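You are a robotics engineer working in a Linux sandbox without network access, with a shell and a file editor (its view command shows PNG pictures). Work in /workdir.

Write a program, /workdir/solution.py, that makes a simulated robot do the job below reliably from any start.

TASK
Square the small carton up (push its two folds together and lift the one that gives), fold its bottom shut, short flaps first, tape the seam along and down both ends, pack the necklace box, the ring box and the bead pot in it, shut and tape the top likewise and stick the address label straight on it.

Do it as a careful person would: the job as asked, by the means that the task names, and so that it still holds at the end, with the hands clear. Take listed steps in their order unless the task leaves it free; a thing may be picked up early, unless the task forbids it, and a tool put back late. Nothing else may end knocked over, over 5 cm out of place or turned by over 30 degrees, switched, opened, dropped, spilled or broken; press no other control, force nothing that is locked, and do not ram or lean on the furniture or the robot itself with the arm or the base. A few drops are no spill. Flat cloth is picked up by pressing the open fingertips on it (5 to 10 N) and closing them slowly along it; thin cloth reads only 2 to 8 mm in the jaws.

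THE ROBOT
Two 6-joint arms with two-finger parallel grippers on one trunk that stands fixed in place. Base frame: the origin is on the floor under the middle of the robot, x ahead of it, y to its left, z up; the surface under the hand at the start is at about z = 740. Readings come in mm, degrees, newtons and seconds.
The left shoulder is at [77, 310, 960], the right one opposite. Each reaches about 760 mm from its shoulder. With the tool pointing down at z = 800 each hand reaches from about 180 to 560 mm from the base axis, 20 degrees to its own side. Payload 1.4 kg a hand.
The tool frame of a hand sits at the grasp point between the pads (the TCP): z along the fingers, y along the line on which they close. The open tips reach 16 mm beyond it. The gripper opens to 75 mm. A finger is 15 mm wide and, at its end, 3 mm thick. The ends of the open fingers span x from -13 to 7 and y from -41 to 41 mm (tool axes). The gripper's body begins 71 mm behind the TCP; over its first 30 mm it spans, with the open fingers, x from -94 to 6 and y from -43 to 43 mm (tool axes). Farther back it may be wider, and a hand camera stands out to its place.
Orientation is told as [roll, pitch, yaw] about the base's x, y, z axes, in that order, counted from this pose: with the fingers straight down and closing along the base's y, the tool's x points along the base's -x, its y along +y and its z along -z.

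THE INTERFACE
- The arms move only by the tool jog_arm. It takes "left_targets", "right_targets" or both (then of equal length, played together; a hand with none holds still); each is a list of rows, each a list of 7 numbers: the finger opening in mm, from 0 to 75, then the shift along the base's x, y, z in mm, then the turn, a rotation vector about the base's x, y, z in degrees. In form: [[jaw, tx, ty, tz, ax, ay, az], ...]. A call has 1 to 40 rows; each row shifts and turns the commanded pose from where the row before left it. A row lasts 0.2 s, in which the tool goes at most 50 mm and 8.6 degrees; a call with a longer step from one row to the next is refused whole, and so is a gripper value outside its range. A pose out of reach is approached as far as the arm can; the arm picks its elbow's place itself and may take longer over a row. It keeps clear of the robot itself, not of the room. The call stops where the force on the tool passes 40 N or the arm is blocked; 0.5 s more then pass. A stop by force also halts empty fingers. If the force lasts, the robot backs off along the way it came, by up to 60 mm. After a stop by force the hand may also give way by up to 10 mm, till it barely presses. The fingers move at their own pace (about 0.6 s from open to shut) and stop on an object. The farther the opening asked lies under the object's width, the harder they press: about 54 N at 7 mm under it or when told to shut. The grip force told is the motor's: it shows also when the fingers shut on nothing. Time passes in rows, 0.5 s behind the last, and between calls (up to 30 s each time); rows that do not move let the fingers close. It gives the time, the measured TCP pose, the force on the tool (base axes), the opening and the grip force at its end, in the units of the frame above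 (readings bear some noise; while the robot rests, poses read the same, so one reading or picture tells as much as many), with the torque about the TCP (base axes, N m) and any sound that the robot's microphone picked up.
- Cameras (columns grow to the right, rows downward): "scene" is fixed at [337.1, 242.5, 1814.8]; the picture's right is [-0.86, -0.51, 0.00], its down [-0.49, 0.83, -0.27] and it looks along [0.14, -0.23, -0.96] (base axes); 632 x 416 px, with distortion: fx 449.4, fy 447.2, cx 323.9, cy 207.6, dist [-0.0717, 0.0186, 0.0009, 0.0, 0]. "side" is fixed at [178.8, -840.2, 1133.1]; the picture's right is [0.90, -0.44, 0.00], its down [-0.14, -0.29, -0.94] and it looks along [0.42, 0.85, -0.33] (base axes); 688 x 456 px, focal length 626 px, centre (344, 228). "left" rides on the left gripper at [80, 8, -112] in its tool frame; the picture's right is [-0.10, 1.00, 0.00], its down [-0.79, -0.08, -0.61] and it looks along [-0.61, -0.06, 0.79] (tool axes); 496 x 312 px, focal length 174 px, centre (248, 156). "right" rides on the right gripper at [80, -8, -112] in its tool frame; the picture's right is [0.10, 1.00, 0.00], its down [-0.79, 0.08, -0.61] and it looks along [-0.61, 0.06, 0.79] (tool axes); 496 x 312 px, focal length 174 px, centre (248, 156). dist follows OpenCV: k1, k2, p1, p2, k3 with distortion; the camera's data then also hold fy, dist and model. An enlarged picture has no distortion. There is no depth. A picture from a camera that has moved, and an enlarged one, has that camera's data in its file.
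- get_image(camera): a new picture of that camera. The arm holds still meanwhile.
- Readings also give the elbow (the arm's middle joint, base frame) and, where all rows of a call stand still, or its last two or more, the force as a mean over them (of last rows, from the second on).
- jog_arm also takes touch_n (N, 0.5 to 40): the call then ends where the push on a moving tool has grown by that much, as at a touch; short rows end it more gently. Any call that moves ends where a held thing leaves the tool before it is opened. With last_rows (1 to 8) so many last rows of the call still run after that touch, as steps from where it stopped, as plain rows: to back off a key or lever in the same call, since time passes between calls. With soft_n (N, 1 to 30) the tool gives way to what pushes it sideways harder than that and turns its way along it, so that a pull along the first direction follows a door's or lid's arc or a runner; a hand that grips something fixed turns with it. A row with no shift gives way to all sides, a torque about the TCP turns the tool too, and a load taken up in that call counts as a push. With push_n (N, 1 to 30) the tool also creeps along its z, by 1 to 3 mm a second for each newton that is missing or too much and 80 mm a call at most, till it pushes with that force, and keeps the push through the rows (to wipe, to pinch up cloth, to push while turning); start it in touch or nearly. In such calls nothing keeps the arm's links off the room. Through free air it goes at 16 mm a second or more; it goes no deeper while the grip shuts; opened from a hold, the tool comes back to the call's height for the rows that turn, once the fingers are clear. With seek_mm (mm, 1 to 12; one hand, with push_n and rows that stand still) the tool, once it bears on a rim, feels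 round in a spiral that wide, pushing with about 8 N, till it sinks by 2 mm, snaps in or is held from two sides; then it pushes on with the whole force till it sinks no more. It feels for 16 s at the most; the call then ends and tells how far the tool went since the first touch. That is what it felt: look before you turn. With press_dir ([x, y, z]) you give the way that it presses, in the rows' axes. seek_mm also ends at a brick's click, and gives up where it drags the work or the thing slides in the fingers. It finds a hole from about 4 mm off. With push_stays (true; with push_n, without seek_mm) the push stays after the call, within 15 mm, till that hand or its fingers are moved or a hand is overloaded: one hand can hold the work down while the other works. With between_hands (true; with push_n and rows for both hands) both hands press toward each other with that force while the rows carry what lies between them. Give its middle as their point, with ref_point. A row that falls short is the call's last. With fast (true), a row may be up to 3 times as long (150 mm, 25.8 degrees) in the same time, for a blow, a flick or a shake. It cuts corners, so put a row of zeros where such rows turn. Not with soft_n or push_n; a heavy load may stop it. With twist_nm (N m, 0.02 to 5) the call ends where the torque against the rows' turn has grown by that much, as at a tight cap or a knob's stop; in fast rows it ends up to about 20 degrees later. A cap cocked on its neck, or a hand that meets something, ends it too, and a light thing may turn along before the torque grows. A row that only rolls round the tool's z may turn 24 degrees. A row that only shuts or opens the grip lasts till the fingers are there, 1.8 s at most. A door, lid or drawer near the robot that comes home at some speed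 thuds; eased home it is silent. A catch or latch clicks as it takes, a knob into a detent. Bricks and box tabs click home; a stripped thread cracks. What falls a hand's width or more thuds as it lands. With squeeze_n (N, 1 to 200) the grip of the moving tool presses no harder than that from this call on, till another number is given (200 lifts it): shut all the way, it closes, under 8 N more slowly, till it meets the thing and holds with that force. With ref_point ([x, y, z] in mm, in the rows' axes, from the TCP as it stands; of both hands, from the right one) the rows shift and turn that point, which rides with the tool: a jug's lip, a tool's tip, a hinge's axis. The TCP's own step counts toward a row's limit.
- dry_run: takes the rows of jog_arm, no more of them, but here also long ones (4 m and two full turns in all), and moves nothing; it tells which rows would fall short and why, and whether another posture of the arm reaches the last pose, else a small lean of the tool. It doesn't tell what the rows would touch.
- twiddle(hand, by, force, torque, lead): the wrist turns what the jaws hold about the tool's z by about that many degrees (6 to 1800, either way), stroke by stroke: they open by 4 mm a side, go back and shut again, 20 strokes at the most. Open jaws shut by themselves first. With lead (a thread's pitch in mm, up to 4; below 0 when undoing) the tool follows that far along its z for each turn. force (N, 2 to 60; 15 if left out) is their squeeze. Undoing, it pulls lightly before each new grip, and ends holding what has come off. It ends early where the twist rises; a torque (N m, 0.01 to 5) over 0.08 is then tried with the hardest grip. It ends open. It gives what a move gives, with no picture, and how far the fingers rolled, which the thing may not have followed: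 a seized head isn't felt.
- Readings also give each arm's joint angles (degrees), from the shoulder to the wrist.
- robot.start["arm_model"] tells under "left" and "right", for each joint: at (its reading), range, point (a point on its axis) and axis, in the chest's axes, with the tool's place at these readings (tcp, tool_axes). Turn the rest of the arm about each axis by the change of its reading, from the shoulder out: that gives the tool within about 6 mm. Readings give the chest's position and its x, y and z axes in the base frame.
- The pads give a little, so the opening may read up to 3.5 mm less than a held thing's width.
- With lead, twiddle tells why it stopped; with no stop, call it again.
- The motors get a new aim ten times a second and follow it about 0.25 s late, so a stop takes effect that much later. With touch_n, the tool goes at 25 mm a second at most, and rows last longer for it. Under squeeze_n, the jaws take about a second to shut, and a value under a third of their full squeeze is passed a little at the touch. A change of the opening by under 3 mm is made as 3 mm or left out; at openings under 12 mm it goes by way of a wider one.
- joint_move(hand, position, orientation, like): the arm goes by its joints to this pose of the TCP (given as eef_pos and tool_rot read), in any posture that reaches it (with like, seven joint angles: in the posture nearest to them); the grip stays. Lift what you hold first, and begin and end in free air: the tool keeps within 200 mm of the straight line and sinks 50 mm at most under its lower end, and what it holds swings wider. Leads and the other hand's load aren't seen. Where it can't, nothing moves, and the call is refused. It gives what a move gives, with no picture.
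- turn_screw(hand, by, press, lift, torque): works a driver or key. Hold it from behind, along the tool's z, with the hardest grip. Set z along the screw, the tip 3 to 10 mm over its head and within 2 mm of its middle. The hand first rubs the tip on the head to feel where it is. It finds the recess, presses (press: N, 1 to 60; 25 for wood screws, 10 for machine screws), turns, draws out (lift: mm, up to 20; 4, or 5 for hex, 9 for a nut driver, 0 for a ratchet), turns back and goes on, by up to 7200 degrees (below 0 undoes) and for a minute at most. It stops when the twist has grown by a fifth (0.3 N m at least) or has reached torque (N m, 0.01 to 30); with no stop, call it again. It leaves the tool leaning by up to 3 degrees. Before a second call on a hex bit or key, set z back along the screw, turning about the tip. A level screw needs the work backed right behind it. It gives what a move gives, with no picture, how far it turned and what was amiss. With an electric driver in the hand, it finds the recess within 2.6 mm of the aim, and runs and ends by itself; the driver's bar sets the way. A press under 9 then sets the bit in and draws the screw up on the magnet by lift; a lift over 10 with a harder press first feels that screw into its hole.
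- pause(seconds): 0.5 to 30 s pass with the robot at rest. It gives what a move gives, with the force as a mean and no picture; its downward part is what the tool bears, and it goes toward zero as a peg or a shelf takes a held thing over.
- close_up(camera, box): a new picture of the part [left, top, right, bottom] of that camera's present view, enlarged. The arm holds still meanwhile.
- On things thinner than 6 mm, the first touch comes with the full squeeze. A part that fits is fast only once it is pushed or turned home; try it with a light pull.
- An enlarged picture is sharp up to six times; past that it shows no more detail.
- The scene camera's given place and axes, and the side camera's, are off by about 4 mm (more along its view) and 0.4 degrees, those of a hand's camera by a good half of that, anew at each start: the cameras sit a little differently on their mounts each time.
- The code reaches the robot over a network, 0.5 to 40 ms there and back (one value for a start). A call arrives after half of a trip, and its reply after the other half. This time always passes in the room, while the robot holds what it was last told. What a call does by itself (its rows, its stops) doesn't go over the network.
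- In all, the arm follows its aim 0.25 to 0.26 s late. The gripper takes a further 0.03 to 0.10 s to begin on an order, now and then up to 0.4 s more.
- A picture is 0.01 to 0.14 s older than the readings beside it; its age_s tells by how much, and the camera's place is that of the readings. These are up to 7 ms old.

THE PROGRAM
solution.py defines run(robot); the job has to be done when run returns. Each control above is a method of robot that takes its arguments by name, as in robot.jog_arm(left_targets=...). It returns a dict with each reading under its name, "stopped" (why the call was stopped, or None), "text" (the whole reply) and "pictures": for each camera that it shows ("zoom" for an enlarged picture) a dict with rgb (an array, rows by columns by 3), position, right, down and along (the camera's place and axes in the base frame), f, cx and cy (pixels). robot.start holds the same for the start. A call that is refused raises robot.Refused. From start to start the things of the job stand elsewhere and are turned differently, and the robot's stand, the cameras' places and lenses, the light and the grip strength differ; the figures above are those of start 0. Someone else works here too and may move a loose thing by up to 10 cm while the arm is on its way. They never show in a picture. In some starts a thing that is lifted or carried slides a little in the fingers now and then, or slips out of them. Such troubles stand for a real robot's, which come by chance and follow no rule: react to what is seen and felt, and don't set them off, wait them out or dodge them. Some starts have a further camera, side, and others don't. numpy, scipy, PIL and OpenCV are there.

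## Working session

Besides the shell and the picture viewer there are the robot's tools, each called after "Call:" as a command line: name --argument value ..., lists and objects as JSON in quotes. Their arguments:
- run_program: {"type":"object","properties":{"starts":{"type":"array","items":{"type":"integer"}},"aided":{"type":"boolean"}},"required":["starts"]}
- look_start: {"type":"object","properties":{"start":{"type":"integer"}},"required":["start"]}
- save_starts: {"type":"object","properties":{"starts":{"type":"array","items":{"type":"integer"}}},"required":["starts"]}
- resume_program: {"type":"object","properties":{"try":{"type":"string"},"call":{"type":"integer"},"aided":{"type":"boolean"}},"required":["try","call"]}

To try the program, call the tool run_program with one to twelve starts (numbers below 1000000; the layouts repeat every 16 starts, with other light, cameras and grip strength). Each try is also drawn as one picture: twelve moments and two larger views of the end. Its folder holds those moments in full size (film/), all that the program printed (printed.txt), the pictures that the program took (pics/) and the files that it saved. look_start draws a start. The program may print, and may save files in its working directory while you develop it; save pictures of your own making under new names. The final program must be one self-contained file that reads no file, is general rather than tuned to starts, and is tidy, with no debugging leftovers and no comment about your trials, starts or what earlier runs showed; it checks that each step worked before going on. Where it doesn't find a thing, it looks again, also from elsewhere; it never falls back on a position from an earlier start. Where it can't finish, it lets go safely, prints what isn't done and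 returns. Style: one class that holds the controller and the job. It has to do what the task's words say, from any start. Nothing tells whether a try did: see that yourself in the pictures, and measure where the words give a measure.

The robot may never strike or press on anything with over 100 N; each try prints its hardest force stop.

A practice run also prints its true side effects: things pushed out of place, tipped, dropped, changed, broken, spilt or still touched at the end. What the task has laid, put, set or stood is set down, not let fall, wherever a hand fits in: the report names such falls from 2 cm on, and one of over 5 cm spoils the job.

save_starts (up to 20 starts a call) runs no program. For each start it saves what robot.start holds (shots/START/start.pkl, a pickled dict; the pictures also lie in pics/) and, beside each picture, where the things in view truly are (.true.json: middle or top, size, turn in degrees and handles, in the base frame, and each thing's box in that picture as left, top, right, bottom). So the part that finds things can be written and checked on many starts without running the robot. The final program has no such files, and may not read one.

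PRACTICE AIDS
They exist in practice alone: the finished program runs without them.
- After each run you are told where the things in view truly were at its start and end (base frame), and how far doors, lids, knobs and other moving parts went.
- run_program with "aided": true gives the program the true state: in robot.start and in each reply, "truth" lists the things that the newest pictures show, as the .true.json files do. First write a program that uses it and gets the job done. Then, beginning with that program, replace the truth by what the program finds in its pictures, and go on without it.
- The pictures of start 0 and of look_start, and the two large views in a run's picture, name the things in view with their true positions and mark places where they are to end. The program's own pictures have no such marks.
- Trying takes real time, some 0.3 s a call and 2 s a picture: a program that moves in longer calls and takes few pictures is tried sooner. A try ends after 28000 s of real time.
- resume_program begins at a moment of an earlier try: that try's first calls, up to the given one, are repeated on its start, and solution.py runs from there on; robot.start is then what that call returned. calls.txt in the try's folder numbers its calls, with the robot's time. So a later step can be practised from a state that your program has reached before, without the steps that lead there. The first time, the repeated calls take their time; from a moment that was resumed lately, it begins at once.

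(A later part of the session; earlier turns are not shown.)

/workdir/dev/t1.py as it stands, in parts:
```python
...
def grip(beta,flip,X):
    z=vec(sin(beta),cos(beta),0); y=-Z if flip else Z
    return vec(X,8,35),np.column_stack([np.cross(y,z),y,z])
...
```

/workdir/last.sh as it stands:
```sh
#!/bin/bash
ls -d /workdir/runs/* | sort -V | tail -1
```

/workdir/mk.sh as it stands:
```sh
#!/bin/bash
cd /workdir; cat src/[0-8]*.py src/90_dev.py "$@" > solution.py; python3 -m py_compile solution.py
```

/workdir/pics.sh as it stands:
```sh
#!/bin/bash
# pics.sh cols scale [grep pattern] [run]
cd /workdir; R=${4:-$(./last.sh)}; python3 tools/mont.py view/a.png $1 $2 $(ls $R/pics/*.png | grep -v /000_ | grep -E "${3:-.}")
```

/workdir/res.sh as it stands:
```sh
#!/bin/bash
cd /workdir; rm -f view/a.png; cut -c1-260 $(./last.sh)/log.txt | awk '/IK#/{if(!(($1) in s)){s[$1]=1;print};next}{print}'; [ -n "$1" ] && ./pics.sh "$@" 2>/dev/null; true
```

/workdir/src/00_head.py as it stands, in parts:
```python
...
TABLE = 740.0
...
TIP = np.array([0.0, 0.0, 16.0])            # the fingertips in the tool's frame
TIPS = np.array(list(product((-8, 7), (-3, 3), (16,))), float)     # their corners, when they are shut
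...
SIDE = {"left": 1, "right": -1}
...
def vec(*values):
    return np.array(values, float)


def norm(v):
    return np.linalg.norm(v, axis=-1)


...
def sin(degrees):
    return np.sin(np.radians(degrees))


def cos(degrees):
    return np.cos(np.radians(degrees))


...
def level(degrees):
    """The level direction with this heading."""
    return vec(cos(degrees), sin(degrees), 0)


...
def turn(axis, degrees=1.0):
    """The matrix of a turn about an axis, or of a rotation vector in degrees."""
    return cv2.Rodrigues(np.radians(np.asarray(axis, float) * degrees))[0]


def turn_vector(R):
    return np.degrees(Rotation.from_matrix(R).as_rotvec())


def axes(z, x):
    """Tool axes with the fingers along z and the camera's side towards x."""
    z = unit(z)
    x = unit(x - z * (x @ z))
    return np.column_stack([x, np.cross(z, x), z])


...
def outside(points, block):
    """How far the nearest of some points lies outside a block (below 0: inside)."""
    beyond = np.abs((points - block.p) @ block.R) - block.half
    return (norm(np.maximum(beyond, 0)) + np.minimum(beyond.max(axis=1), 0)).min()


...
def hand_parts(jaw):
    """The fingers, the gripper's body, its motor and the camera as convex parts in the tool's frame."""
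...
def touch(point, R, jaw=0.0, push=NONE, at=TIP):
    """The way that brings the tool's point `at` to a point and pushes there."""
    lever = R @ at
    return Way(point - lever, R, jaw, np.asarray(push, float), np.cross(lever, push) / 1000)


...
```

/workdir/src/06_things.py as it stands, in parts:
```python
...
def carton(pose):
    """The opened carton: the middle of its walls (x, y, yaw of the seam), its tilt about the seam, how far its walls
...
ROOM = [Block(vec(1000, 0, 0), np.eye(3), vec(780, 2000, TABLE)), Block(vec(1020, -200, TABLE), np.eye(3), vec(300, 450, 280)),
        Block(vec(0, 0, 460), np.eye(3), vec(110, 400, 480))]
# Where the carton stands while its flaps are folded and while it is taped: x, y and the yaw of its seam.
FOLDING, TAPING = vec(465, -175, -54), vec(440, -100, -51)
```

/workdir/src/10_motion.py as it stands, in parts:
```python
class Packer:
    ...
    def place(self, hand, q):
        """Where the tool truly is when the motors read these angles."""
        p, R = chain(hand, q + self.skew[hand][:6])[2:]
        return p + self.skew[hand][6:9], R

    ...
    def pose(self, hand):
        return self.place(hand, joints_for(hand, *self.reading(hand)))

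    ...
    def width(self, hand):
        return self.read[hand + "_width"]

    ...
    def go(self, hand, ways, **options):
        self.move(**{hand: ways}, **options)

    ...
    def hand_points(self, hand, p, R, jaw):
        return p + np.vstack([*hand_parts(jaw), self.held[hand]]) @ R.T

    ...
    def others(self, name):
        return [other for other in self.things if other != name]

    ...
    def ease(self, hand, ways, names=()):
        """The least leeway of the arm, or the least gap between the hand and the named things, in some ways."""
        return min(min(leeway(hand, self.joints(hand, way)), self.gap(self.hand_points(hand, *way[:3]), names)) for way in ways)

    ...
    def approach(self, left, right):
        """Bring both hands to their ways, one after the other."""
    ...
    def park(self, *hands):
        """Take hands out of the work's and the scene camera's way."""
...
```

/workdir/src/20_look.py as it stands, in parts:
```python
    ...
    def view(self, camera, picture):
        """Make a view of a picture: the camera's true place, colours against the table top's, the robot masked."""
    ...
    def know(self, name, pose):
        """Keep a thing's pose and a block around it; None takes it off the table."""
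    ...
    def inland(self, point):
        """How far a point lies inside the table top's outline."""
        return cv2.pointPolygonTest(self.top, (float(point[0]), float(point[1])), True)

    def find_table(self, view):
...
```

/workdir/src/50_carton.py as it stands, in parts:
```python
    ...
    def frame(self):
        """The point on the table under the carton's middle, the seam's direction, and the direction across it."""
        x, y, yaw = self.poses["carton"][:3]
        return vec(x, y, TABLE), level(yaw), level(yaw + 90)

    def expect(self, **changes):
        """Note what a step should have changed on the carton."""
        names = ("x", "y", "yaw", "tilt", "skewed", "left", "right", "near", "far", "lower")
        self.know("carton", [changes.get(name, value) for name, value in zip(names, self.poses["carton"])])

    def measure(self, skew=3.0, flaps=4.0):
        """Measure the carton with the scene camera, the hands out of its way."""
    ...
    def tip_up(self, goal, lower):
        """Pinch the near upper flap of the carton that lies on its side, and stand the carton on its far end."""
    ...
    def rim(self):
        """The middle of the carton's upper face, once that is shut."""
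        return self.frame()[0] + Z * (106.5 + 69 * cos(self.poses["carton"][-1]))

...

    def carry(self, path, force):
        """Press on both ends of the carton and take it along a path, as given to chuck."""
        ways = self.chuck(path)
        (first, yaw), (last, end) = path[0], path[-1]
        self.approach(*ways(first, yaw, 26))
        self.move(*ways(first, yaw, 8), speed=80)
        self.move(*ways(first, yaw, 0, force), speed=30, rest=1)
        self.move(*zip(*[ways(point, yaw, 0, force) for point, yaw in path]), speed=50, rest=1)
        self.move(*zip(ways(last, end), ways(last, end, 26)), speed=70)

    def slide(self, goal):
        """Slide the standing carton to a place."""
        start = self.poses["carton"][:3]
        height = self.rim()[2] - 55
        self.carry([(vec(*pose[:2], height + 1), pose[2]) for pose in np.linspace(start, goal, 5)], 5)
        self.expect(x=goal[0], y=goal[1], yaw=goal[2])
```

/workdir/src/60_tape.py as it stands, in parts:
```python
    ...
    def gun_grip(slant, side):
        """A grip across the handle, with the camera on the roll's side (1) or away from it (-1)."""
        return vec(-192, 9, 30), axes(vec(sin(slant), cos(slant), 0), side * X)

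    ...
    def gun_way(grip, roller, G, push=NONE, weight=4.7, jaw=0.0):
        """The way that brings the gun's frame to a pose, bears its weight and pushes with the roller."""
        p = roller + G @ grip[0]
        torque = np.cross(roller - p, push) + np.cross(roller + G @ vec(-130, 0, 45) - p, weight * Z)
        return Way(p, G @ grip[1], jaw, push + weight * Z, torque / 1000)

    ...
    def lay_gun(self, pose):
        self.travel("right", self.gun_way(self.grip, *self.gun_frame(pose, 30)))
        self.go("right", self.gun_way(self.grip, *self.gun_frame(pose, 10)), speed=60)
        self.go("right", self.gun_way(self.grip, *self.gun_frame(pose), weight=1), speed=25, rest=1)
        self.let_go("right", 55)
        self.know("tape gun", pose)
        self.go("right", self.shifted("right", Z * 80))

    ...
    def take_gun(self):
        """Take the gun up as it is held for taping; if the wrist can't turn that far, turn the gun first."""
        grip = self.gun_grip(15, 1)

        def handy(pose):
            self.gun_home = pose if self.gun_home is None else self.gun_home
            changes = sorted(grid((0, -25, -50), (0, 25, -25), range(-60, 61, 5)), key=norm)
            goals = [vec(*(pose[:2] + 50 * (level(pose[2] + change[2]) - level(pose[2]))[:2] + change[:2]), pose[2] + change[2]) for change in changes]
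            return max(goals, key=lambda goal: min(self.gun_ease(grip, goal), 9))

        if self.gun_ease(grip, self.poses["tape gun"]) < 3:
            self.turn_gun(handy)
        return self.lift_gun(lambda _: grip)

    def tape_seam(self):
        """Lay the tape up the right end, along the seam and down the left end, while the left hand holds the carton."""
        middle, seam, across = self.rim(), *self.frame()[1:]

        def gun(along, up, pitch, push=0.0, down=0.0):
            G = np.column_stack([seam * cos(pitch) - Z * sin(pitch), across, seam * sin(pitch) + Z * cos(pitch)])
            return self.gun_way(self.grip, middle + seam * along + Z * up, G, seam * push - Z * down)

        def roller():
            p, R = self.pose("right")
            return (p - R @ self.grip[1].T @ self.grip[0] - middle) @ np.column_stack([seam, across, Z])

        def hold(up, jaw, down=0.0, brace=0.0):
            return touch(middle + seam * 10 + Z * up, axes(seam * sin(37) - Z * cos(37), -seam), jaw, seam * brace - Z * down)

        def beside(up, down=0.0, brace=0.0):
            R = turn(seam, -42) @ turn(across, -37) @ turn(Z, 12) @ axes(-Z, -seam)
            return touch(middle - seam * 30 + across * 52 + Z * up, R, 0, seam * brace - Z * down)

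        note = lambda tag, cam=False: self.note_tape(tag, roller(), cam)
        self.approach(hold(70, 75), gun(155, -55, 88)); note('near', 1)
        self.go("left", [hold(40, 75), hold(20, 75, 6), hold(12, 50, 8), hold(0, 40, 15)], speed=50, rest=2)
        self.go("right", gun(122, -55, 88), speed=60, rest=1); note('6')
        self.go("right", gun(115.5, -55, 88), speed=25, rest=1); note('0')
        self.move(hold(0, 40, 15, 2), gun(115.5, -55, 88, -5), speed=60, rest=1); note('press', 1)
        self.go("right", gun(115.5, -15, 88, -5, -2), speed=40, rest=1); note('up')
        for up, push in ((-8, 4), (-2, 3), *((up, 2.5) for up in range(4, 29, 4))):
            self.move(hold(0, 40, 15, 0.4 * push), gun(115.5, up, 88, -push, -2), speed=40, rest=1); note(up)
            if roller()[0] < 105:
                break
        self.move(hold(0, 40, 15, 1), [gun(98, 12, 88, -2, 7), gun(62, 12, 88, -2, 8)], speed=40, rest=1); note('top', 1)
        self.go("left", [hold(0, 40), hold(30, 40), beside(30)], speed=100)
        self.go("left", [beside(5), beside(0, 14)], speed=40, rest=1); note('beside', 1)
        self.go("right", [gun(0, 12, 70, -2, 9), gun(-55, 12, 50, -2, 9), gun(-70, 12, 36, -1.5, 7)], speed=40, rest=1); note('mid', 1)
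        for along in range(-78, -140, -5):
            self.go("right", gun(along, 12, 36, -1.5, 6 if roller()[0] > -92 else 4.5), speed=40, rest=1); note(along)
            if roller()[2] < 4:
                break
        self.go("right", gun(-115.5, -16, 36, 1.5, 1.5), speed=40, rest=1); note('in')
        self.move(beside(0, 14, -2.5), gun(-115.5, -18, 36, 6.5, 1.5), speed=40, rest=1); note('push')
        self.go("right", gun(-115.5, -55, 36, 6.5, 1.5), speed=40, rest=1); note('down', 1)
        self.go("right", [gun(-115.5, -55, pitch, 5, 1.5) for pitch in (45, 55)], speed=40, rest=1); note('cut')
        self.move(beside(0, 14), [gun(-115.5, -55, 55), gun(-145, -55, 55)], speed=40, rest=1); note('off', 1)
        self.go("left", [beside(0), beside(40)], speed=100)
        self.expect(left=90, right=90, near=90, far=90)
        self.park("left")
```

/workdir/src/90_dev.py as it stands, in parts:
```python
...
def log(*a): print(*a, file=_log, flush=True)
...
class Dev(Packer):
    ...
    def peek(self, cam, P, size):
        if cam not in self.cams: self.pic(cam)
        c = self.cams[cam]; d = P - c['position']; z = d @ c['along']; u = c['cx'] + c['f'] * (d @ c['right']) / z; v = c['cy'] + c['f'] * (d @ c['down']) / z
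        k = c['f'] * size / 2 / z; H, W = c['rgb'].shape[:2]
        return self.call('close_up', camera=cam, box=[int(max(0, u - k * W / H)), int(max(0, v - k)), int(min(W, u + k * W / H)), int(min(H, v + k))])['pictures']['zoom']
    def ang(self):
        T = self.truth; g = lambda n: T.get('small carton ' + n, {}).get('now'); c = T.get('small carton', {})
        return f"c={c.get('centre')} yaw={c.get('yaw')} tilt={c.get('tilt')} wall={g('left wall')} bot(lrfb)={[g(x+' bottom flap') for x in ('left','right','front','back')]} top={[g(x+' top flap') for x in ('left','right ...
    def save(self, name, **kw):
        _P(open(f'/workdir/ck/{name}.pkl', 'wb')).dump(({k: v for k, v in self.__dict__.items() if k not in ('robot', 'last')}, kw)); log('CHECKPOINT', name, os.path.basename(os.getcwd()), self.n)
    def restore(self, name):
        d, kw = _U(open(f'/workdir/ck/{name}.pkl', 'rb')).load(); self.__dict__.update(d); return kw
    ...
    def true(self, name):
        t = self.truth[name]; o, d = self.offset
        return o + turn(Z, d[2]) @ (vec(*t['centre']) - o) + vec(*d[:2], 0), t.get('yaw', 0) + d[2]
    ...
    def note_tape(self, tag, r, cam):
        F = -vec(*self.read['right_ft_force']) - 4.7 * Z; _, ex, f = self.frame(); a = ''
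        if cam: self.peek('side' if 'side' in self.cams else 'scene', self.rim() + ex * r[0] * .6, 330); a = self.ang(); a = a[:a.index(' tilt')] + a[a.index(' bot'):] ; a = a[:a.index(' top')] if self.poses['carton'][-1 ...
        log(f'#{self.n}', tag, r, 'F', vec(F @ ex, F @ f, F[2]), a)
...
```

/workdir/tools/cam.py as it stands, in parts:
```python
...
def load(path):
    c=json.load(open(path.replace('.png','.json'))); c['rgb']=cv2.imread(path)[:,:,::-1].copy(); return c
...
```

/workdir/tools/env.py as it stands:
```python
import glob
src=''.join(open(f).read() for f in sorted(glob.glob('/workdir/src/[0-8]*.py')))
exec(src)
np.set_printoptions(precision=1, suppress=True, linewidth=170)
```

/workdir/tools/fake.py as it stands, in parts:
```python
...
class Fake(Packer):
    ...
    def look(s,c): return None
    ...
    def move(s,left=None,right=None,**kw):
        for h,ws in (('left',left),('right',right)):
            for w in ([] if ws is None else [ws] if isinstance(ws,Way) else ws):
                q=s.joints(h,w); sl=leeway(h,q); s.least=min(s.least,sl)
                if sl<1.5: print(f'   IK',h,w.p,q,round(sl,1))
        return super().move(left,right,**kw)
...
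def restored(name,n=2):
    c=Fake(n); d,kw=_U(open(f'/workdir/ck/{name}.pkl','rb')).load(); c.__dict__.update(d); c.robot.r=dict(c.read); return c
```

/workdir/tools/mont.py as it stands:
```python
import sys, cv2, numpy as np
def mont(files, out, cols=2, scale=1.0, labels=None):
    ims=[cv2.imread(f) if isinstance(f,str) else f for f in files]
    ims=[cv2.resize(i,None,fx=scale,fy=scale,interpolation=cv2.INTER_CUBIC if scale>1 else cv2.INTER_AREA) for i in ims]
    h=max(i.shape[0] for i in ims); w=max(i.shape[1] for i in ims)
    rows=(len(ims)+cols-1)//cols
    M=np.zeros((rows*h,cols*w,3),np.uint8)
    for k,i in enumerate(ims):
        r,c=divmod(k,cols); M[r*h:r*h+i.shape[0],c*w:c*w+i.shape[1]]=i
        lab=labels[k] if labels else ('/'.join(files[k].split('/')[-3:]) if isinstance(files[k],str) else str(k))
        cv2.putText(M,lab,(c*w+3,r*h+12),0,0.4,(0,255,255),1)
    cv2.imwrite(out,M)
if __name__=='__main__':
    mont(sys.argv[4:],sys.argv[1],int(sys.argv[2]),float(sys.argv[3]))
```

```bash
cd /workdir; python3 - <<'E'
import re
p='src/06_things.py'; s=open(p).read(); s=s.replace("vec(440, -100, -51)","vec(437, -102, -36)"); open(p,'w').write(s)
p='src/60_tape.py'; s=open(p).read(); s=s.replace("self.gun_grip(15, 1)","self.gun_grip(32, 1)")
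i=s.index('    def tape_seam')
s=s[:i]+'''    def tape_seam(self):
        """Lay the tape up the right end, along the seam and down the left end, while the left hand holds the carton."""
        middle, seam, across = self.rim(), *self.frame()[1:]
        aside = 0.0

        def gun(along, up, pitch, push=0.0, down=0.0):
            G = np.column_stack([seam * cos(pitch) - Z * sin(pitch), across, seam * sin(pitch) + Z * cos(pitch)])
            return self.gun_way(self.grip, middle + seam * along + across * aside + Z * up, G, seam * push - Z * down)

        def run(*step, left=None, speed=40, cam=0):
            """Move the gun; gives where the roller has got to, and steers it back to the seam."""
            nonlocal aside
            self.move(left, gun(*step), speed=speed, rest=1)
            p, R = self.pose("right")
            along, off, up = (p - R @ self.grip[1].T @ self.grip[0] - middle) @ np.column_stack([seam, across, Z])
            aside = np.clip(aside - 0.4 * off, -10, 10); self.note_tape(f'{step} {aside:.1f}', vec(along, off, up), cam)
            return along, up

        def hold(up, jaw, down=0.0, brace=0.0):
            return touch(middle + seam * 10 + Z * up, axes(seam * sin(41) - Z * cos(41), -seam), jaw, seam * brace - Z * down)

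        def beside(up, down=0.0, brace=0.0):
            R = turn(seam, -44) @ turn(across, -28) @ turn(Z, -21) @ axes(-Z, -seam)
            return touch(middle - seam * 28 + across * 52 + Z * up, R, 0, seam * brace - Z * down)

        self.approach(hold(70, 75), gun(155, -52, 88))
        self.go("left", [hold(40, 75), hold(20, 75, 6), hold(12, 50, 8), hold(0, 40, 15)], speed=50, rest=2)
        run(135, -52, 88)
        run(122, -52, 88)
        run(115.5, -52, 88, speed=25)
        run(115.5, -52, 88, -5, left=hold(0, 40, 15, 2), cam=1)
        run(115.5, -18, 88, -5, -2)
        for up, push in ((-9, 4), (-3, 3), *((up, 2.5) for up in range(2, 29, 4))):
            if run(115.5, up, 88, -push, -2, left=hold(0, 40, 15, 0.4 * push))[0] < 106:
                break
        run(98, 12, 88, -2, 7, left=hold(0, 40, 15, 1))
        run(64, 12, 88, -2, 8, cam=1)
        self.go("left", [hold(0, 40), hold(30, 40), beside(30)], speed=100)
        self.go("left", [beside(5), beside(0, 14)], speed=40, rest=1)
        for along, pitch in ((30, 79), (0, 70), (-30, 59), (-55, 50)):
            run(along, 12, pitch, -2, 9)
        reached = run(-70, 12, 36, -1.5, 7, cam=1)[0]
        for along in range(-78, -140, -5):
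            reached, up = run(along, 12, 36, -1.5, 6 if reached > -92 else 4.5)
            if up < 6:
                break
        run(-115.5, -16, 36, 1.5, 1.5)
        run(-115.5, -18, 36, 6.5, 1.5, left=beside(0, 14, -2.5))
        run(-115.5, -52, 36, 6.5, 1.5, cam=1)
        run(-115.5, -52, 46, 5, 1.5)
        run(-115.5, -52, 55, 5, 1.5)
        run(-115.5, -52, 55, left=beside(0, 14))
        run(-145, -52, 55, cam=1)
        self.go("left", [beside(0), beside(40)], speed=100)
        self.expect(left=90, right=90, near=90, far=90)
        self.park("left")
'''
open(p,'w').write(s)
E
cat > dev/p3.py <<'E'
exec(open('/workdir/tools/fake.py').read())
Fake.note_tape=lambda *a:None
c=restored('long30'); c.gun_home=None
t=time.time(); c.slide(TAPING); print('slide',c.least,time.time()-t); c.least=99; c.park('left','right')
c.robot.thick=21.7; p=c.take_gun(); print(p,c.least); c.robot.thick=0; c.least=99
c.tape_seam(); print(c.least); c.lay_gun(p); print(c.robot.n,time.time()-t)
E
python3 dev/p3.py
cat > dev/e40.py <<'E'
def main(c,n):
    c.restore('long'+n); c.gun_home=None
    c.slide(TAPING); c.measure(2,10); c.save('placed'+n)
    p=c.take_gun(); log('grip',c.grip[0],turn_vector(c.grip[1]@c.gun_grip(32,1)[1].T),c.width('right'),p,c.gun_home)
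    v=c.look('right'); pickle.dump((tuple(v),c.pose('right'),c.grip),open('gun_hand.pkl','wb')); log(c.true('red tape gun'))
    c.save('gun'+n,p=p)
    c.tape_seam(); c.lay_gun(p); c.measure(2,10); c.save('taped'+n)
E
./mk.sh dev/e40.py; grep -n "" runs/086_start30/calls.txt | tail -3; grep CHECK runs/086_start30/log.txt; head -c 600 runs/087_start30/calls.txt
```

```text
   IK right [ 546.5 -194.8  864.9] [-5.4 84.6 17.3 94.3 36.9 72.5] -6.3
slide -6.324916771837906 1.4289195537567139
   IK right [ 546.2 -234.7  885.5] [-9.4 77.1 24.5 91.6 41.2 66.4] -3.6
   IK right [ 539.7 -274.8  905. ] [-13.3  69.6  31.7  88.9  45.6  60.3] -0.9
[ 433.8 -604.8   19.2] -3.605182150188
16.307121994281083
58 7.564706802368164
144:144 330.0 s jog_arm
145:145 336.0 s jog_arm
146:146 336.0 s close_up
CHECKPOINT up30 086_start30 118
CHECKPOINT short30 086_start30 126
CHECKPOINT long30 086_start30 146
1 2.6 s jog_arm
2 4.9 s jog_arm
3 4.9 s close_up
4 6.1 s close_up
5 14.8 s jog_arm
6 14.8 s get_image
7 16.9 s jog_arm
8 16.9 s get_image
9 19.1 s jog_arm
10 19.1 s get_image
11 22.1 s jog_arm
12 22.1 s get_image
13 27.2 s jog_arm
14 27.2 s get_image
15 29.4 s jog_arm
16 29.5 s get_image
17 32.9 s jog_arm
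18 33.0 s get_image
19 39.3 s jog_arm
20 39.3 s close_up
21 50.8 s jog_arm
22 50.9 s get_image
23 53.6 s jog_arm
24 53.6 s get_image
25 59.1 s jog_arm
26 59.2 s get_image
27 63.6 s jog_arm
28 63.6 s get_image
29 68.8 s jog_arm
30 68.8 s get_image
31 71.5 s jog_arm
32 71.6 s get_image
33 74.7 
```

```bash
cd /workdir; cat > /tmp/t.py <<'E'
exec(open('/workdir/tools/fake.py').read())
c=restored('long30')
def chuck(self, path,pitches,clear,zlim):
        def ways(hand, R, point, yaw, gap=0.0, force=0.0):
            inward, R = level(yaw) * SIDE[hand], turn(Z, yaw) @ R
            return touch(point - inward * (103.5 + gap), R, 0, inward * force, max(TIPS, key=lambda at: inward @ R @ at))
        body = np.vstack(hand_parts(0)); out=[]
        for hand, side in SIDE.items():
            def merit(R):
                poses = [ways(hand, R, point, yaw, 20) for point, yaw in path[::2]]
                gap = min(outside(self.hand_points(hand, *way[:3]), ROOM[0]) for way in poses)
                return min(self.ease(hand, poses, self.others("carton")), gap - 8, 30)
            options = [(axes(level(90 - 90 * side + swing) * cos(pitch) - Z * sin(pitch), Z) @ turn(Z, roll),(swing,pitch,roll))
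                       for swing, pitch, roll in product(range(-84, 85, 12), pitches, range(0, 360, 30))]
            options = [(R,k) for R,k in options if (side * (body[body[:, 2] < -10] - max(TIPS,key=lambda at:side*R[0]@at)) @ R[0]).max() < -clear]
            R,k=max(options,key=lambda o:merit(o[0])); out.append((round(merit(R),1),k))
        return out
def path(a,b,f,h): return [(vec(*p[:2],740+h)+level(p[2]+90)*f,p[2]) for p in np.linspace(a,b,5)]
for f in (0,-43):
  for h in (118,52):
    for clear in (12,5): print(f,h,clear,chuck(c,path(FOLDING,TAPING,f,h),(15,25,35,50,65),clear,0))
E
python3 /tmp/t.py
```

```text
0 118 12 [(30, (-48, 35, 210)), (np.float64(1.8), (-48, 35, 0))]
0 118 5 [(30, (-48, 35, 210)), (np.float64(17.0), (-60, 25, 210))]
0 52 12 [(np.float64(12.7), (-36, 50, 240)), (np.float64(1.2), (-36, 50, 30))]
0 52 5 [(np.float64(14.5), (-12, 50, 240)), (np.float64(15.9), (-60, 25, 210))]
-43 118 12 [(30, (-48, 25, 210)), (np.float64(4.0), (-48, 35, 0))]
-43 118 5 [(30, (-48, 25, 210)), (np.float64(19.8), (-60, 25, 210))]
-43 52 12 [(np.float64(12.9), (-48, 35, 210)), (np.float64(8.7), (-36, 50, 30))]
-43 52 5 [(np.float64(15.9), (-60, 25, 210)), (np.float64(15.9), (-60, 25, 210))]
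```

```bash
cd /workdir; cat > /tmp/t.py <<'E'
exec(open('/workdir/tools/fake.py').read())
c=restored('long30')
def chuck(self, path):
        def ways(hand, R, point, yaw, gap=0.0, force=0.0):
            inward, R = level(yaw) * SIDE[hand], turn(Z, yaw) @ R
            return touch(point - inward * (103.5 + gap), R, 0, inward * force, max(TIPS, key=lambda at: inward @ R @ at))
        body = np.vstack(hand_parts(0)); body=body[body[:,2]<0]-TIP; out=[]
        for hand, side in SIDE.items():
            def slope(R): return np.degrees(np.min(-side*body@R[0]/norm(body)))
            def merit(R):
                poses = [ways(hand, R, point, yaw, 20) for point, yaw in path[::2]]
                gap = min(outside(self.hand_points(hand, *way[:3]), ROOM[0]) for way in poses)
                return min(self.ease(hand, poses, self.others("carton")), gap - 8, slope(R))
            options = [(axes(level(90 - 90 * side + swing) * cos(pitch) - Z * sin(pitch), Z) @ turn(Z, roll),(swing,pitch,roll))
                       for swing, pitch, roll in product(range(-66, 67, 6), (15,25,35,45), range(0, 360, 15))]
            options = [(R,k) for R,k in options if slope(R)>3]
            R,k=max(options,key=lambda o:merit(o[0])); out.append((round(float(merit(R)),1),round(float(slope(R)),1),k))
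        return out
def path(a,b,f,h): return [(vec(*p[:2],740+h)+level(p[2]+90)*f,p[2]) for p in np.linspace(a,b,5)]
for f in (0,-43):
  for h in (118,52):
    print(f,h,chuck(c,path(FOLDING,TAPING,f,h)))
for st in ((420,-200,-66),(420,-200,-54),(430,-170,-54),(410,-190,-45),(420,-150,-36)):
    o=vec(*st[:2],740); f=level(st[2]+90); P=[(o+f*a+Z*h,st[2]) for a,h in ((-43,118),(-43,140),(-43,160),(5,157),(65,114))]
    print(st,chuck(c,P))
E
python3 /tmp/t.py
```

```text
0 118 [(21.6, 21.6, (-30, 25, 225)), (6.8, 6.8, (-48, 35, 15))]
0 52 [(12.3, 17.3, (6, 45, 90)), (5.7, 5.7, (-54, 25, 210))]
-43 118 [(19.9, 20.3, (-36, 25, 225)), (6.8, 6.8, (-48, 35, 15))]
-43 52 [(7.3, 9.9, (-48, 25, 225)), (6.5, 6.5, (-48, 35, 210))]
(420, -200, -66) [(24.3, 26.0, (0, 35, 75)), (15.6, 15.6, (-42, 25, 15))]
(420, -200, -54) [(20.9, 21.6, (-30, 25, 225)), (9.5, 10.8, (-48, 25, 15))]
(430, -170, -54) [(21.6, 21.6, (-30, 25, 225)), (11.3, 11.3, (-48, 25, 0))]
(410, -190, -45) [(19.3, 20.3, (-36, 25, 225)), (5.8, 5.9, (-54, 25, 0))]
(420, -150, -36) [(17.4, 20.3, (-36, 25, 225)), (-1.8, 5.4, (-54, 25, 15))]
```

```bash
cd /workdir; cat tools/data.py | head -40; ls shots | tr '\n' ' '; grep -l "000_" -r ck | head -1; ls ck; ls runs/07[0-9]* -d
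```

```text
exec(open('/workdir/tools/env.py').read())
import pickle
def dataset(run):
    T,raw,fr,scene=pickle.load(open(f'/workdir/runs/{run}/hc.pkl','rb'))
    c=Packer(type('R',(),{'start':dict(raw[0][3],pictures={'scene':scene})}))
    def view(k): tag,cam,pic,read=raw[k]; c.read.update(read); return c.view(cam,pic)
    return c,T,raw,fr,view
RUNS=[f'072_start{s}' for s in (17,19,22,24,27,30)]
def sheet(ims,cols,scale,name='view/a.png'):
    h,w=ims[0].shape[:2]; ims=[cv2.resize(i,(int(w*scale),int(h*scale)),interpolation=cv2.INTER_AREA) for i in ims]; ims+=[ims[0]*0]*(-len(ims)%cols)
    cv2.imwrite('/workdir/'+name,np.vstack([np.hstack(ims[i:i+cols]) for i in range(0,len(ims),cols)]))
def outline(im,m,col=(0,255,0)):
    cv2.drawContours(im,cv2.findContours((m>.5).astype(np.uint8),cv2.RETR_LIST,cv2.CHAIN_APPROX_NONE)[0],-1,col,1); return im
0 1 10 11 12 13 14 15 2 3 4 5 6 7 8 9 cal19.pkl
cal24.pkl
cal27.pkl
cal30.pkl
down4.pkl
end3.pkl
end4.pkl
gun15.pkl
gun2.pkl
gun30.pkl
held2.pkl
held3.pkl
long2.pkl
long30.pkl
lying.pkl
mid4.pkl
near2.pkl
over5.pkl
packed.pkl
parked.pkl
placed30.pkl
room19.pkl
room27.pkl
room30.pkl
short2.pkl
short30.pkl
side3.pkl
sq2.pkl
sq30.pkl
straight.pkl
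tape2.pkl
taped.pkl
taped30.pkl
tlong.pkl
tshort.pkl
up2.pkl
up30.pkl
upright.pkl
w110.pkl
wall3.pkl
runs/070_start0
runs/070_start3
runs/070_start4
runs/070_start8
runs/071_start0
runs/071_start4
runs/071_start8
runs/072_start17
runs/072_start19
runs/072_start22
runs/072_start24
runs/072_start27
runs/072_start30
runs/073_start24
runs/073_start27
runs/074_start19
runs/074_start27
runs/074_start30
runs/075_start19
runs/075_start27
runs/075_start30
runs/076_start2
runs/077_start27
runs/077_start30
runs/078_start27
runs/079_start27
```

```bash
cd /workdir; cat > /tmp/t.py <<'E'
exec(open('/workdir/tools/fake.py').read())
for n in range(16):
    c=Fake(n); p=dict(c.robot.start['pictures']['scene'])
    import json; d=json.load(open(f'/workdir/shots/{n}/pics/000_scene.json'))
    K=np.array([[p['f'],0,p['cx']],[0,p.get('fy',p['f']),p['cy']],[0,0,1]]); K2=K.copy(); K2[1,1]=K[0,0]
    p['rgb']=cv2.undistort(p['rgb'],K,np.array(p.get('dist',[0]*5),float),None,K2)
    v=c.view('scene',p); c.find_table(v)
    print(n,[next((x for x in range(150,500,4) if c.inland((x,y))>0),None) for y in (-600,-400,-200,-100,0,200,400)], 'feeder',c.poses['feeder'])
E
python3 /tmp/t.py
```

```text
0 [None, 298, 238, 238, 238, 238, 258] feeder [589.5 111.6 -69. ]
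1 [346, 342, 342, 342, 342, 342, None] feeder [712.2 -70.9 -58. ]
2 [334, 334, 334, 334, 334, 334, 342] feeder [ 692.9  112.  -120. ]
3 [282, 282, 282, 282, 282, 282, None] feeder [ 664.2   81.8 -112. ]
4 [450, 294, 294, 294, 294, 294, 294] feeder [654.2  88.9 -78. ]
5 [390, 326, 258, 250, 250, 262, 334] feeder [ 495.   199.5 -103. ]
6 [298, 294, 290, 290, 290, 286, 314] feeder [573.  242.3 -88. ]
7 [298, 298, 298, 302, 302, 310, 450] feeder [ 636.2  217.9 -122. ]
8 [298, 294, 294, 294, 294, 294, None] feeder [626.  80. -90.]
9 [250, 250, 250, 250, 250, 254, None] feeder [ 618.5   32.4 -111. ]
10 [286, 286, 286, 286, 286, 290, None] feeder [626.  80. -90.]
11 [290, 290, 294, 294, 294, 294, None] feeder [ 586.3   13.1 -127. ]
12 [314, 282, 250, 238, 238, 238, 242] feeder [607.5 136.9 -81. ]
13 [394, 342, 294, 294, 294, 298, None] feeder [659.2 106.9 -78. ]
14 [254, 254, 254, 254, 254, 254, None] feeder [576.  30. -90.]
15 [298, 298, 298, 298, 298, 298, None] feeder [623.3 193.3 -79. ]
```

```bash
cd /workdir; python3 - <<'E'
p='src/50_carton.py'; s=open(p).read()
i=s.index('    def chuck(self, path)')
s=s[:i]+'''    def carry(self, path, force):
        """Press two fingertips on the carton's ends and take the axle between them through some points, each with a yaw."""
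        body = np.vstack(hand_parts(0)) - TIP
        body = body[body[:, 2] < 0] / norm(body[body[:, 2] < 0])[:, None]

        def way(hand, R, point, yaw, gap=0.0, force=0.0):
            inward, R = level(yaw) * SIDE[hand], turn(Z, yaw) @ R
            return touch(point - inward * (103.5 + gap), R, 0, inward * force, max(TIPS, key=lambda at: inward @ R @ at))

        def tool(hand):
            def slope(R):           # by how many degrees the hand keeps off the wall
                return -np.degrees((SIDE[hand] * body @ R[0]).max())

            def merit(R):
                ways = [way(hand, R, *path[k], 20) for k in (0, len(path) // 2, -1)]
                low = min(self.hand_points(hand, *way[:3])[:, 2].min() for way in ways) - TABLE
                return min(self.ease(hand, ways, self.others("carton")), low - 8, slope(R))

            options = [axes(level(90 - 90 * SIDE[hand] + swing) * cos(pitch) - Z * sin(pitch), Z) @ turn(Z, roll)
                       for swing, pitch, roll in product(range(-60, 31, 6), (15, 25, 35, 45), range(0, 360, 15))]
            return max((R for R in options if slope(R) > 4), key=merit)

        tools = {hand: tool(hand) for hand in SIDE}

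        def ways(*where):
            return [way(hand, R, *where) for hand, R in tools.items()]

        self.approach(*ways(*path[0], 22))
        self.move(*ways(*path[0], 8), speed=80)
        self.move(*ways(*path[0], 0, force), speed=30, rest=1)
        self.move(*zip(*[ways(*step, 0, force) for step in path]), speed=50, rest=1)
        self.move(*zip(ways(*path[-1]), ways(*path[-1], 22)), speed=70)

    def slide(self, goal):
        """Slide the standing carton to a place."""
        height = self.rim()[2] - 55
        self.carry([(vec(x, y, height) - 25 * level(yaw + 90), yaw) for x, y, yaw in np.linspace(self.poses["carton"][:3], goal, 5)], 5)
        self.expect(x=goal[0], y=goal[1], yaw=goal[2])

    def roll_over(self):
        """Lift the carton, which stands on its open flaps, by an axle near its front, and let it swing down on its back."""
        middle, _, across = self.frame()
        yaw = self.poses["carton"][2]
        path = ((-43, 118), (-43, 140), (-43, 160), (-20, 162), (5, 157), (30, 147), (50, 134), (63, 120), (65, 113))
        self.carry([(middle + across * forward + Z * up, yaw) for forward, up in path], 8)
        self.know("carton", (*(middle + across * 70)[:2], yaw, 90, 0, 90, 90, 90, 90, 0))
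'''
open(p,'w').write(s)
p='src/06_things.py'; s=open(p).read()
s=s.replace("# Where the carton stands while its flaps are folded and while it is taped: x, y and the yaw of its seam.\nFOLDING, TAPING = vec(465, -175, -54), vec(437, -102, -36)","# Where the carton stands to be folded and packed, to be taped and to be rolled over: x, y and the yaw of its seam.\nFOLDING, TAPING, ROLLING = vec(465, -175, -54), vec(437, -102, -36), vec(432, -192, -54)")
open(p,'w').write(s)
E
cat >> dev/p3.py <<'E'
c.park('left','right'); c.least=99; t=time.time(); c.slide(ROLLING); print('slide',c.least,time.time()-t); c.least=99; c.park('left','right'); c.roll_over(); print('roll',c.least,c.poses['carton']); c.least=99
c.park('left','right'); c.robot.thick=2.5; c.tip_up(FOLDING,90); print('up',c.least)
E
python3 dev/p3.py; python3 - <<'E'
exec(open('/workdir/tools/env.py').read())
for t in (0,45,90,-90):
    P=carton([0,0,0,t,0,90,90,90,90,0]); print(t,[P[k].mean(0).round() for k in (7,8,10,11)])
E
```

```text
slide 7.096659968911254 3.267446279525757
[ 433.8 -604.8   19.2] 8.843499852460923
16.30712199428126
58 9.016059160232544
slide 7.096659968911254 7.366756439208984
roll 14.49960791153515 [ 488.6 -150.9  -54.    90.     0.    90.    90.    90.    90.     0. ]
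up 8.322004198854984
0 [array([  0., -37., 912.]), array([  0., -72., 776.]), array([  0.,  37., 912.]), array([  0.,  72., 776.])]
45 [array([  0.,  10., 940.]), array([   0., -111.,  868.]), array([  0.,  62., 888.]), array([  0., -10., 767.])]
90 [array([  0.,  50., 850.]), array([  0., -86., 885.]), array([  0.,  51., 777.]), array([  0., -86., 742.])]
-90 [array([  0., -51., 777.]), array([  0.,  86., 742.]), array([  0., -50., 850.]), array([  0.,  86., 885.])]
```

```bash
cd /workdir; cat >> dev/e40.py <<'E'

    c.slide(ROLLING); c.measure(1,1); c.save('rolling'+n)
    c.roll_over(); c.peek('side',c.frame()[0]+Z*80,450); log(c.ang()); c.measure(1,1); c.save('lying'+n)
    c.tip_up(FOLDING,90); c.peek('side',c.frame()[0]+Z*80,450); c.measure(1,3); c.save('upright'+n)
E
./mk.sh dev/e40.py
```

```text
(no output)
```

Call:
resume_program --try "086_start30" --call 146 --aided true

```text
start 30: the program ran to its end; ended at 594 s after 94 calls; force stops 0; side effects: order beads on the floor; picture: runs/088_start30/film.png
truly, at the start (base frame, mm): small carton middle [424.0, -192.0, 742.0], turned -79.0 degrees; necklace box middle [420.0, 10.0, 753.0], turned -94.0 degrees; small carton inside top [380.0, -200.0, 813.0], turned -79.0 degrees; ring box middle [277.0, -38.0, 758.0], turned -146.0 degrees; bead pot middle [398.0, 134.0, 767.0], turned 72.0 degrees; address label middle [538.0, 30.0, 815.0], turned -90.0 degrees; small carton front bottom flap middle [339.0, -208.0, 742.0], turned to 0.0 degrees (shut 90.0, open 0.0); small carton left bottom flap middle [337.0, -178.0, 748.0], turned to 0.0 degrees (shut 90.0, open 0.0); small carton back bottom flap middle [365.0, -345.0, 751.0], turned to 0.0 degrees (shut 90.0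, open 0.0); small carton right bottom flap middle [375.0, -374.0, 744.0], turned to -0.0 degrees (shut 90.0, open 0.0); small carton left wall middle [418.0, -162.0, 748.0], turned to 2.0 degrees (shut 90.0, open 0.0); small carton back wall middle [450.0, -329.0, 751.0], turned to 178.0 degrees (shut 90.0, open 0.0); small carton right wall middle [456.0, -359.0, 744.0], turned to 2.0 degrees (shut 90.0, open 0.0); small carton left top flap middle [499.0, -147.0, 748.0], turned to 0.0 degrees (shut 90.0, open 0.0); small carton front top flap middle [509.0, -176.0, 742.0], turned to 0.0 degrees (shut 90.0, open 0.0); small carton back top flap middle [535.0, -313.0, 751.0], turned to 0.0 degrees (shut 90.0, open 0.0)
truly, at the end (base frame, mm): small carton middle [368.0, 235.0, 885.0], turned -82.0 degrees; necklace box middle [514.0, 226.0, 753.0], turned -65.0 degrees; small carton inside top [412.0, 241.0, 814.0], turned -82.0 degrees; ring box middle [123.0, 158.0, 64.0], turned -133.0 degrees; bead pot middle [337.0, 364.0, 27.0], turned -77.0 degrees; address label middle [538.0, 30.0, 815.0], turned -90.0 degrees; label feeder middle [576.0, 30.0, 777.0], turned -90.0 degrees; small carton right wall middle [382.0, 134.0, 813.0], turned to 89.8 degrees (shut 90.0, open 0.0); small carton front bottom flap middle [447.0, 246.0, 865.0], turned to 34.9 degrees (shut 90.0, open 0.0); small carton back bottom flap middle [446.0, 246.0, 763.0], turned to 36.4 degrees (shut 90.0, open 0.0); small carton right top flap middle [301.0, 122.0, 814.0], turned to -0.1 degrees (shut 90.0, open 0.0); small carton back wall middle [368.0, 235.0, 742.0], turned to 90.2 degrees (shut 90.0, open 0.0); small carton front top flap middle [282.0, 223.0, 884.0], turned to 1.5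 degrees (shut 90.0, open 0.0); small carton back top flap middle [282.0, 222.0, 743.0], turned to 1.3 degrees (shut 90.0, open 0.0); red tape gun middle [454.0, -600.0, 769.0], turned 25.0 degrees; small carton left wall middle [353.0, 336.0, 813.0], turned to 89.8 degrees (shut 90.0, open 0.0)
truly, parts that move: small carton front bottom flap turns from 90 (shut) to 0 (open) degrees: 0 at the start, 0 to 40.9 on the way, 34.9 at the end; small carton left bottom flap turns from 90 (shut) to 0 (open) degrees: 0 at the start, 0 to 86.9 on the way, 85.1 at the end; small carton back bottom flap turns from 90 (shut) to 0 (open) degrees: 0 at the start, 0 to 41.3 on the way, 36.4 at the end; small carton right bottom flap turns from 90 (shut) to 0 (open) degrees: -0 at the start, -0 to 86.9 on the way, 85.3 at the end; small carton left wall turns from 90 (shut) to 0 (open) degrees: 2 at the start, 2 to 89.8 on the way, 89.8 at the end; small carton back wall turns from 90 (shut) to 0 (open) degrees: 178 at the start, 90.1 to 178 on the way, 90.2 at the end; small carton right wall turns from 90 (shut) to 0 (open) degrees: 2 at the start, 2 to 89.9 on the way, 89.8 at the end; small carton left top flap turns from 90 (shut) to 0 (open) degrees: 0 at the start, 0 to 1.4 on the way, 1.3 at the end
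solution.py:1363: UserWarning: Optimal rotation is not uniquely or poorly defined for the given sets of vectors.
  a, b = np.array(a, float), np.array(b, float); R = Rotation.align_vectors(b - b.mean(0), a - a.mean(0))[0].as_matrix()
FAILED Trouble("the flap wasn't caught")
```

```bash
cd /workdir; ./res.sh 4 0.56 zoom
```

```text
#155 m05 seen [ 438.4 -106.1  -35.3    0.    -1.9   78.9   93.9   42.6   36.4    0. ] | true [396.  -93.3 861.2] -0.5 [ 0.  0. -1.] wall=88.9 bot(lrfb)=[86.9, 86.5, 40.8, 35.9] top=[1.4, -0.0, 0.2, 0.8]
CHECKPOINT placed30 088_start30 155
grip [-191.3    1.6   27. ] [-0.6  0.3 -0.3] 21.7 [ 443.3 -605.1   19.7] [ 436.4 -617.6    4.2]
(array([ 444.4, -611.5,  799. ]), np.float64(18.489781061673227))
CHECKPOINT gun30 088_start30 177
#181 (135, -52, 88) -0.7 [137.6   1.8 -50.7] F [-0.8 -0.4 -1.3] 
#182 (122, -52, 88) -1.4 [124.6   1.9 -51.2] F [-0.6  0.4 -1.3] 
#183 (115.5, -52, 88) -1.7 [118.8   0.5 -51.5] F [-0.9 -1.6 -0.6] 
#185 (115.5, -52, 88, -5) -2.1 [109.    1.  -49.7] F [-6.7 -0.8 -2. ] c=[414.0, -129.0, 861.0] yaw=-36.0 bot(lrfb)=[85.9, 86.6, 34.3, 41.3]
#186 (115.5, -18, 88, -5, -2) -4.3 [109.1   5.7  -6.1] F [-2.9  0.1  0.4] 
#187 (115.5, -9, 88, -4, -2) -6.6 [102.3   5.6   9.8] F [-6.2 -3.  -4. ] 
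#188 (98, 12, 88, -2, 7) 1.1 [109.9 -19.3  -4. ] F [-3.1  0.2  0.5] 
#190 (64, 12, 88, -2, 8) 10.0 [108.2 -27.6 -21.9] F [-6.6 -0.4 -1.3] c=[414.0, -129.0, 861.0] yaw=-36.0 bot(lrfb)=[85.8, 86.6, 34.3, 41.3]
#193 (30, 12, 79, -2, 9) 10.0 [-32.4 -47.4 -40.4] F [-2.8 -2.5 -2.9] 
#194 (0, 12, 70, -2, 9) 10.0 [-64.3 -54.3 -51.7] F [-0.4 -0.6 -1.2] 
#195 (-30, 12, 59, -2, 9) 10.0 [-86.8 -46.8 -58.6] F [-1.3  0.3 -0.8] 
#196 (-55, 12, 50, -2, 9) 10.0 [-106.9  -25.7  -54.9] F [-0.3  0.2 -0.9] 
#198 (-70, 12, 36, -1.5, 7) 10.0 [-98.1 -16.4 -49.6] F [ 0.9  3.6 -0.5] c=[348.0, -13.0, 862.0] yaw=-61.0 bot(lrfb)=[85.7, 85.6, 38.7, 38.2]
#199 (-78, 12, 36, -1.5, 4.5) 10.0 [-99.5 -10.5 -39.5] F [0.3 2.9 0.9] 
#200 (-115.5, -16, 36, 1.5, 1.5) 10.0 [-106.5   -3.5  -21.1] F [ 0.3 -0.3 -0.2] 
#201 (-115.5, -18, 36, 6.5, 1.5) 10.0 [-67.9 -27.6   2. ] F [ 0.1  0.9 -1.3] 
#203 (-115.5, -52, 36, 6.5, 1.5) 10.0 [-68.3 -28.4 -30.5] F [ 0.6 -0.  -1.8] c=[348.0, -12.0, 861.0] yaw=-62.0 bot(lrfb)=[85.6, 85.6, 38.7, 38.3]
#204 (-115.5, -52, 46, 5, 1.5) 10.0 [-70.5 -23.7 -41. ] F [0.8 0.9 0. ] 
#205 (-115.5, -52, 55, 5, 1.5) 10.0 [-67.6 -28.2 -47.5] F [ 1.3  1.1 -0.2] 
#206 (-115.5, -52, 55) 10.0 [-98.2 -14.9 -57.1] F [ 0.4  2.7 -0.4] 
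#208 (-145, -52, 55) 7.3 [-142.     6.7  -51. ] F [-1.   1.7 -0.6] c=[348.0, -11.0, 861.0] yaw=-62.0 bot(lrfb)=[85.6, 85.6, 38.8, 38.2]
   !#211 heard: thud
#217 m09 seen [365.4  11.6  -0.4   0.    0.7  90.   90.   90.   90.    0. ] | true [354.7  28.9 819.8] -105.1 [-0.9  0.3  0.3] wall=89.8 bot(lrfb)=[85.0, 85.2, 34.6, 35.9] top=[1.3, -0.0, 0.2, 0.8]
CHECKPOINT taped30 088_start30 217
   IK#218 right [ 454.  -317.9  952.3] [ -7.8  44.4  51.4  89.   66.3 -35. ] -1.0
   IK#221 right [489.7 -15.7 872.5] [ 24.9  79.4  14.  108.2  49.6 -58.8] -20.2
   IK#222 right [481.7 -15.7 872.5] [ 25.2  79.2  14.  108.1  49.4 -58.4] -20.1
   IK#223 right [481.7 -15.7 872.5] [ 25.2  79.2  14.  108.1  49.4 -58.4] -20.1
   !#225 heard: thud
#227 m100 seen [ 557.5    9.7 -111.3    0.    47.8   90.    90.    90.    90.     0. ] | true [383.9 237.3 813.5] -65.3 [-0.9 -0.4 -0. ] wall=89.8 bot(lrfb)=[85.0, 85.3, 34.0, 36.4] top=[1.3, -0.1, 1.6, 1.3]
CHECKPOINT rolling30 088_start30 227
c=[384.0, 242.0, 885.0] yaw=-66.0 tilt=180 wall=89.8 bot(lrfb)=[85.0, 85.3, 34.5, 36.4] top=[1.3, -0.1, 1.5, 1.3]
#237 m100 seen [ 835.   -57.  -151.7   90.     0.5   90.    90.    90.    90.     0. ] | true [382.  235.8 813.5] -66.8 [-0.9 -0.4 -0. ] wall=89.8 bot(lrfb)=[85.0, 85.3, 34.5, 36.4] top=[1.3, -0.1, 1.5, 1.3]
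CHECKPOINT lying30 088_start30 237
   IK#238 left [ 552.3  238.4 1011.1] [-12.1  53.5  41.9  93.1  35.5 109.7] -5.1
   IK#239 left [811.1  51.5 888.5] [  6.9  87.3  13.5 134.9  32.6 151.6] -46.9
   IK#240 left [811.1  51.5 888.5] [  6.9  87.3  13.5 134.9  32.6 151.6] -46.9
run:1406 main:1418 tip_up:1062 Trouble("the flap wasn't caught")
```

View /workdir/view/a.png

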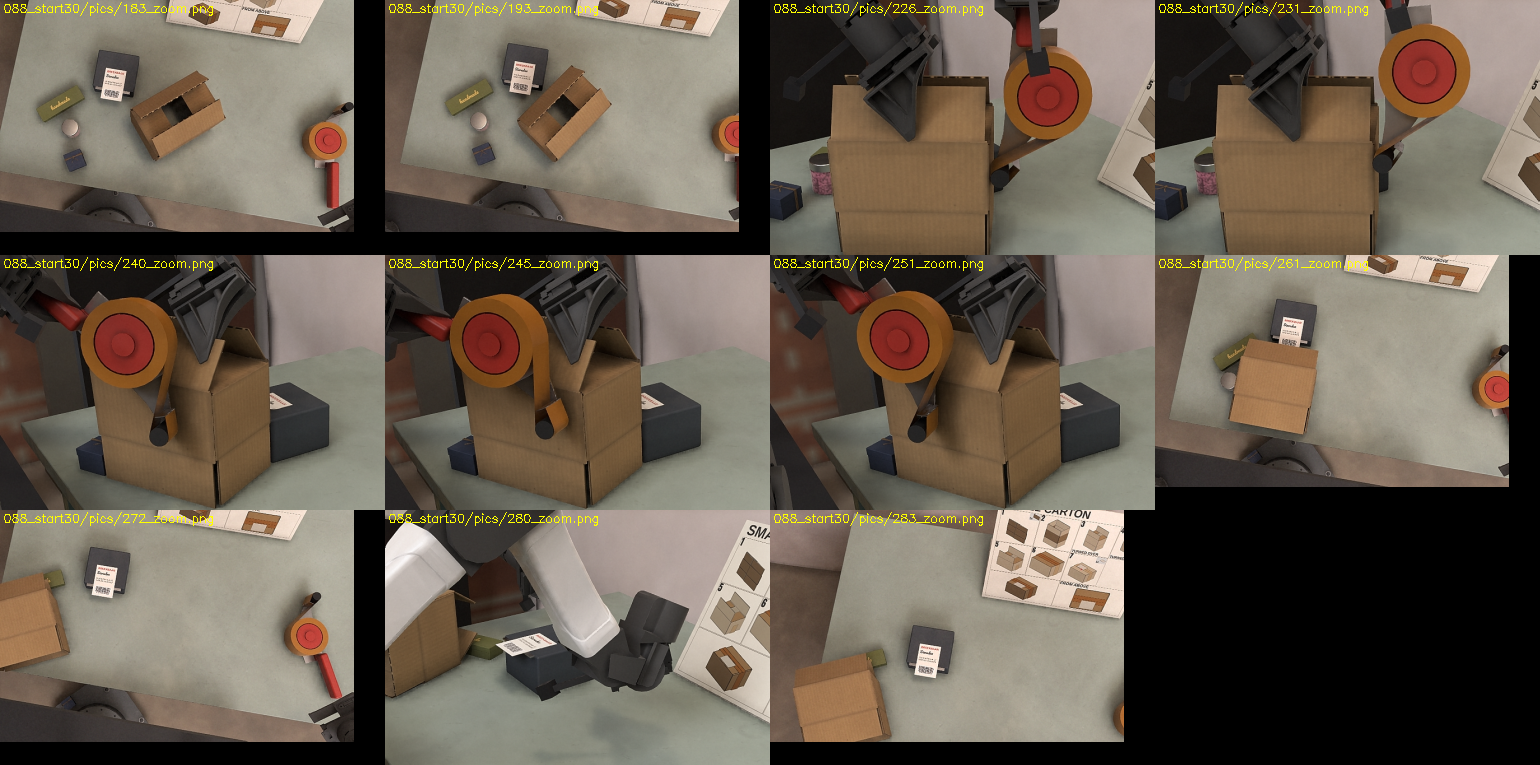

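```bash
cd /workdir; ls runs | tail -2; ls runs/088_start30/film; sed -n '153,186p' runs/088_start30/calls.txt | tr '\n' ';'; ls runs/088_start30/pics; cat runs/088_start30/pics/193_zoom.json | head -30
```

```text
087_start30
088_start30
00_336s.png
01_354s.png
02_376s.png
03_397s.png
04_420s.png
05_445s.png
06_468s.png
07_497s.png
08_523s.png
09_555s.png
10_591s.png
11_594s.png
153 364.1 s jog_arm;154 368.6 s jog_arm;155 368.6 s close_up;156 372.9 s jog_arm;157 372.9 s get_image;158 375.8 s jog_arm;159 376.7 s jog_arm;160 377.7 s jog_arm;161 379.0 s jog_arm;162 380.9 s jog_arm;163 382.6 s jog_arm;164 383.8 s jog_arm;165 384.7 s jog_arm;166 386.4 s jog_arm;167 387.8 s jog_arm;168 388.7 s jog_arm;169 397.5 s jog_arm;170 398.4 s jog_arm;171 398.5 s get_image;172 400.0 s jog_arm;173 400.9 s jog_arm;174 402.2 s jog_arm;175 404.2 s jog_arm;176 405.9 s jog_arm;177 406.0 s get_image;178 414.3 s jog_arm;179 420.4 s jog_arm;180 425.3 s jog_arm;181 426.7 s jog_arm;182 427.8 s jog_arm;183 428.9 s jog_arm;184 431.1 s jog_arm;185 431.2 s close_up;186 433.1 s jog_arm;183_zoom.json
183_zoom.png
193_zoom.json
193_zoom.png
195_right.json
195_right.png
211_right.json
211_right.png
217_right.json
217_right.png
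226_zoom.json
226_zoom.png
231_zoom.json
231_zoom.png
240_zoom.json
240_zoom.png
245_zoom.json
245_zoom.png
251_zoom.json
251_zoom.png
261_zoom.json
261_zoom.png
272_zoom.json
272_zoom.png
280_zoom.json
280_zoom.png
283_zoom.json
283_zoom.png
{"position": [269.7, -63.1, 1903.2], "right": [0.1622, -0.9868, 0.0], "down": [-0.9775, -0.1607, -0.1367], "along": [0.1349, 0.0222, -0.9906], "f": 700.0, "cx": 271.8, "cy": 216.2, "age_s": 0.046}
```

```bash
cd /workdir; python3 tools/mont.py view/a.png 3 0.6 runs/088_start30/film/0{1,2,3,4,5}_*.png runs/088_start30/pics/193_zoom.png
```

```text
(no output)
```

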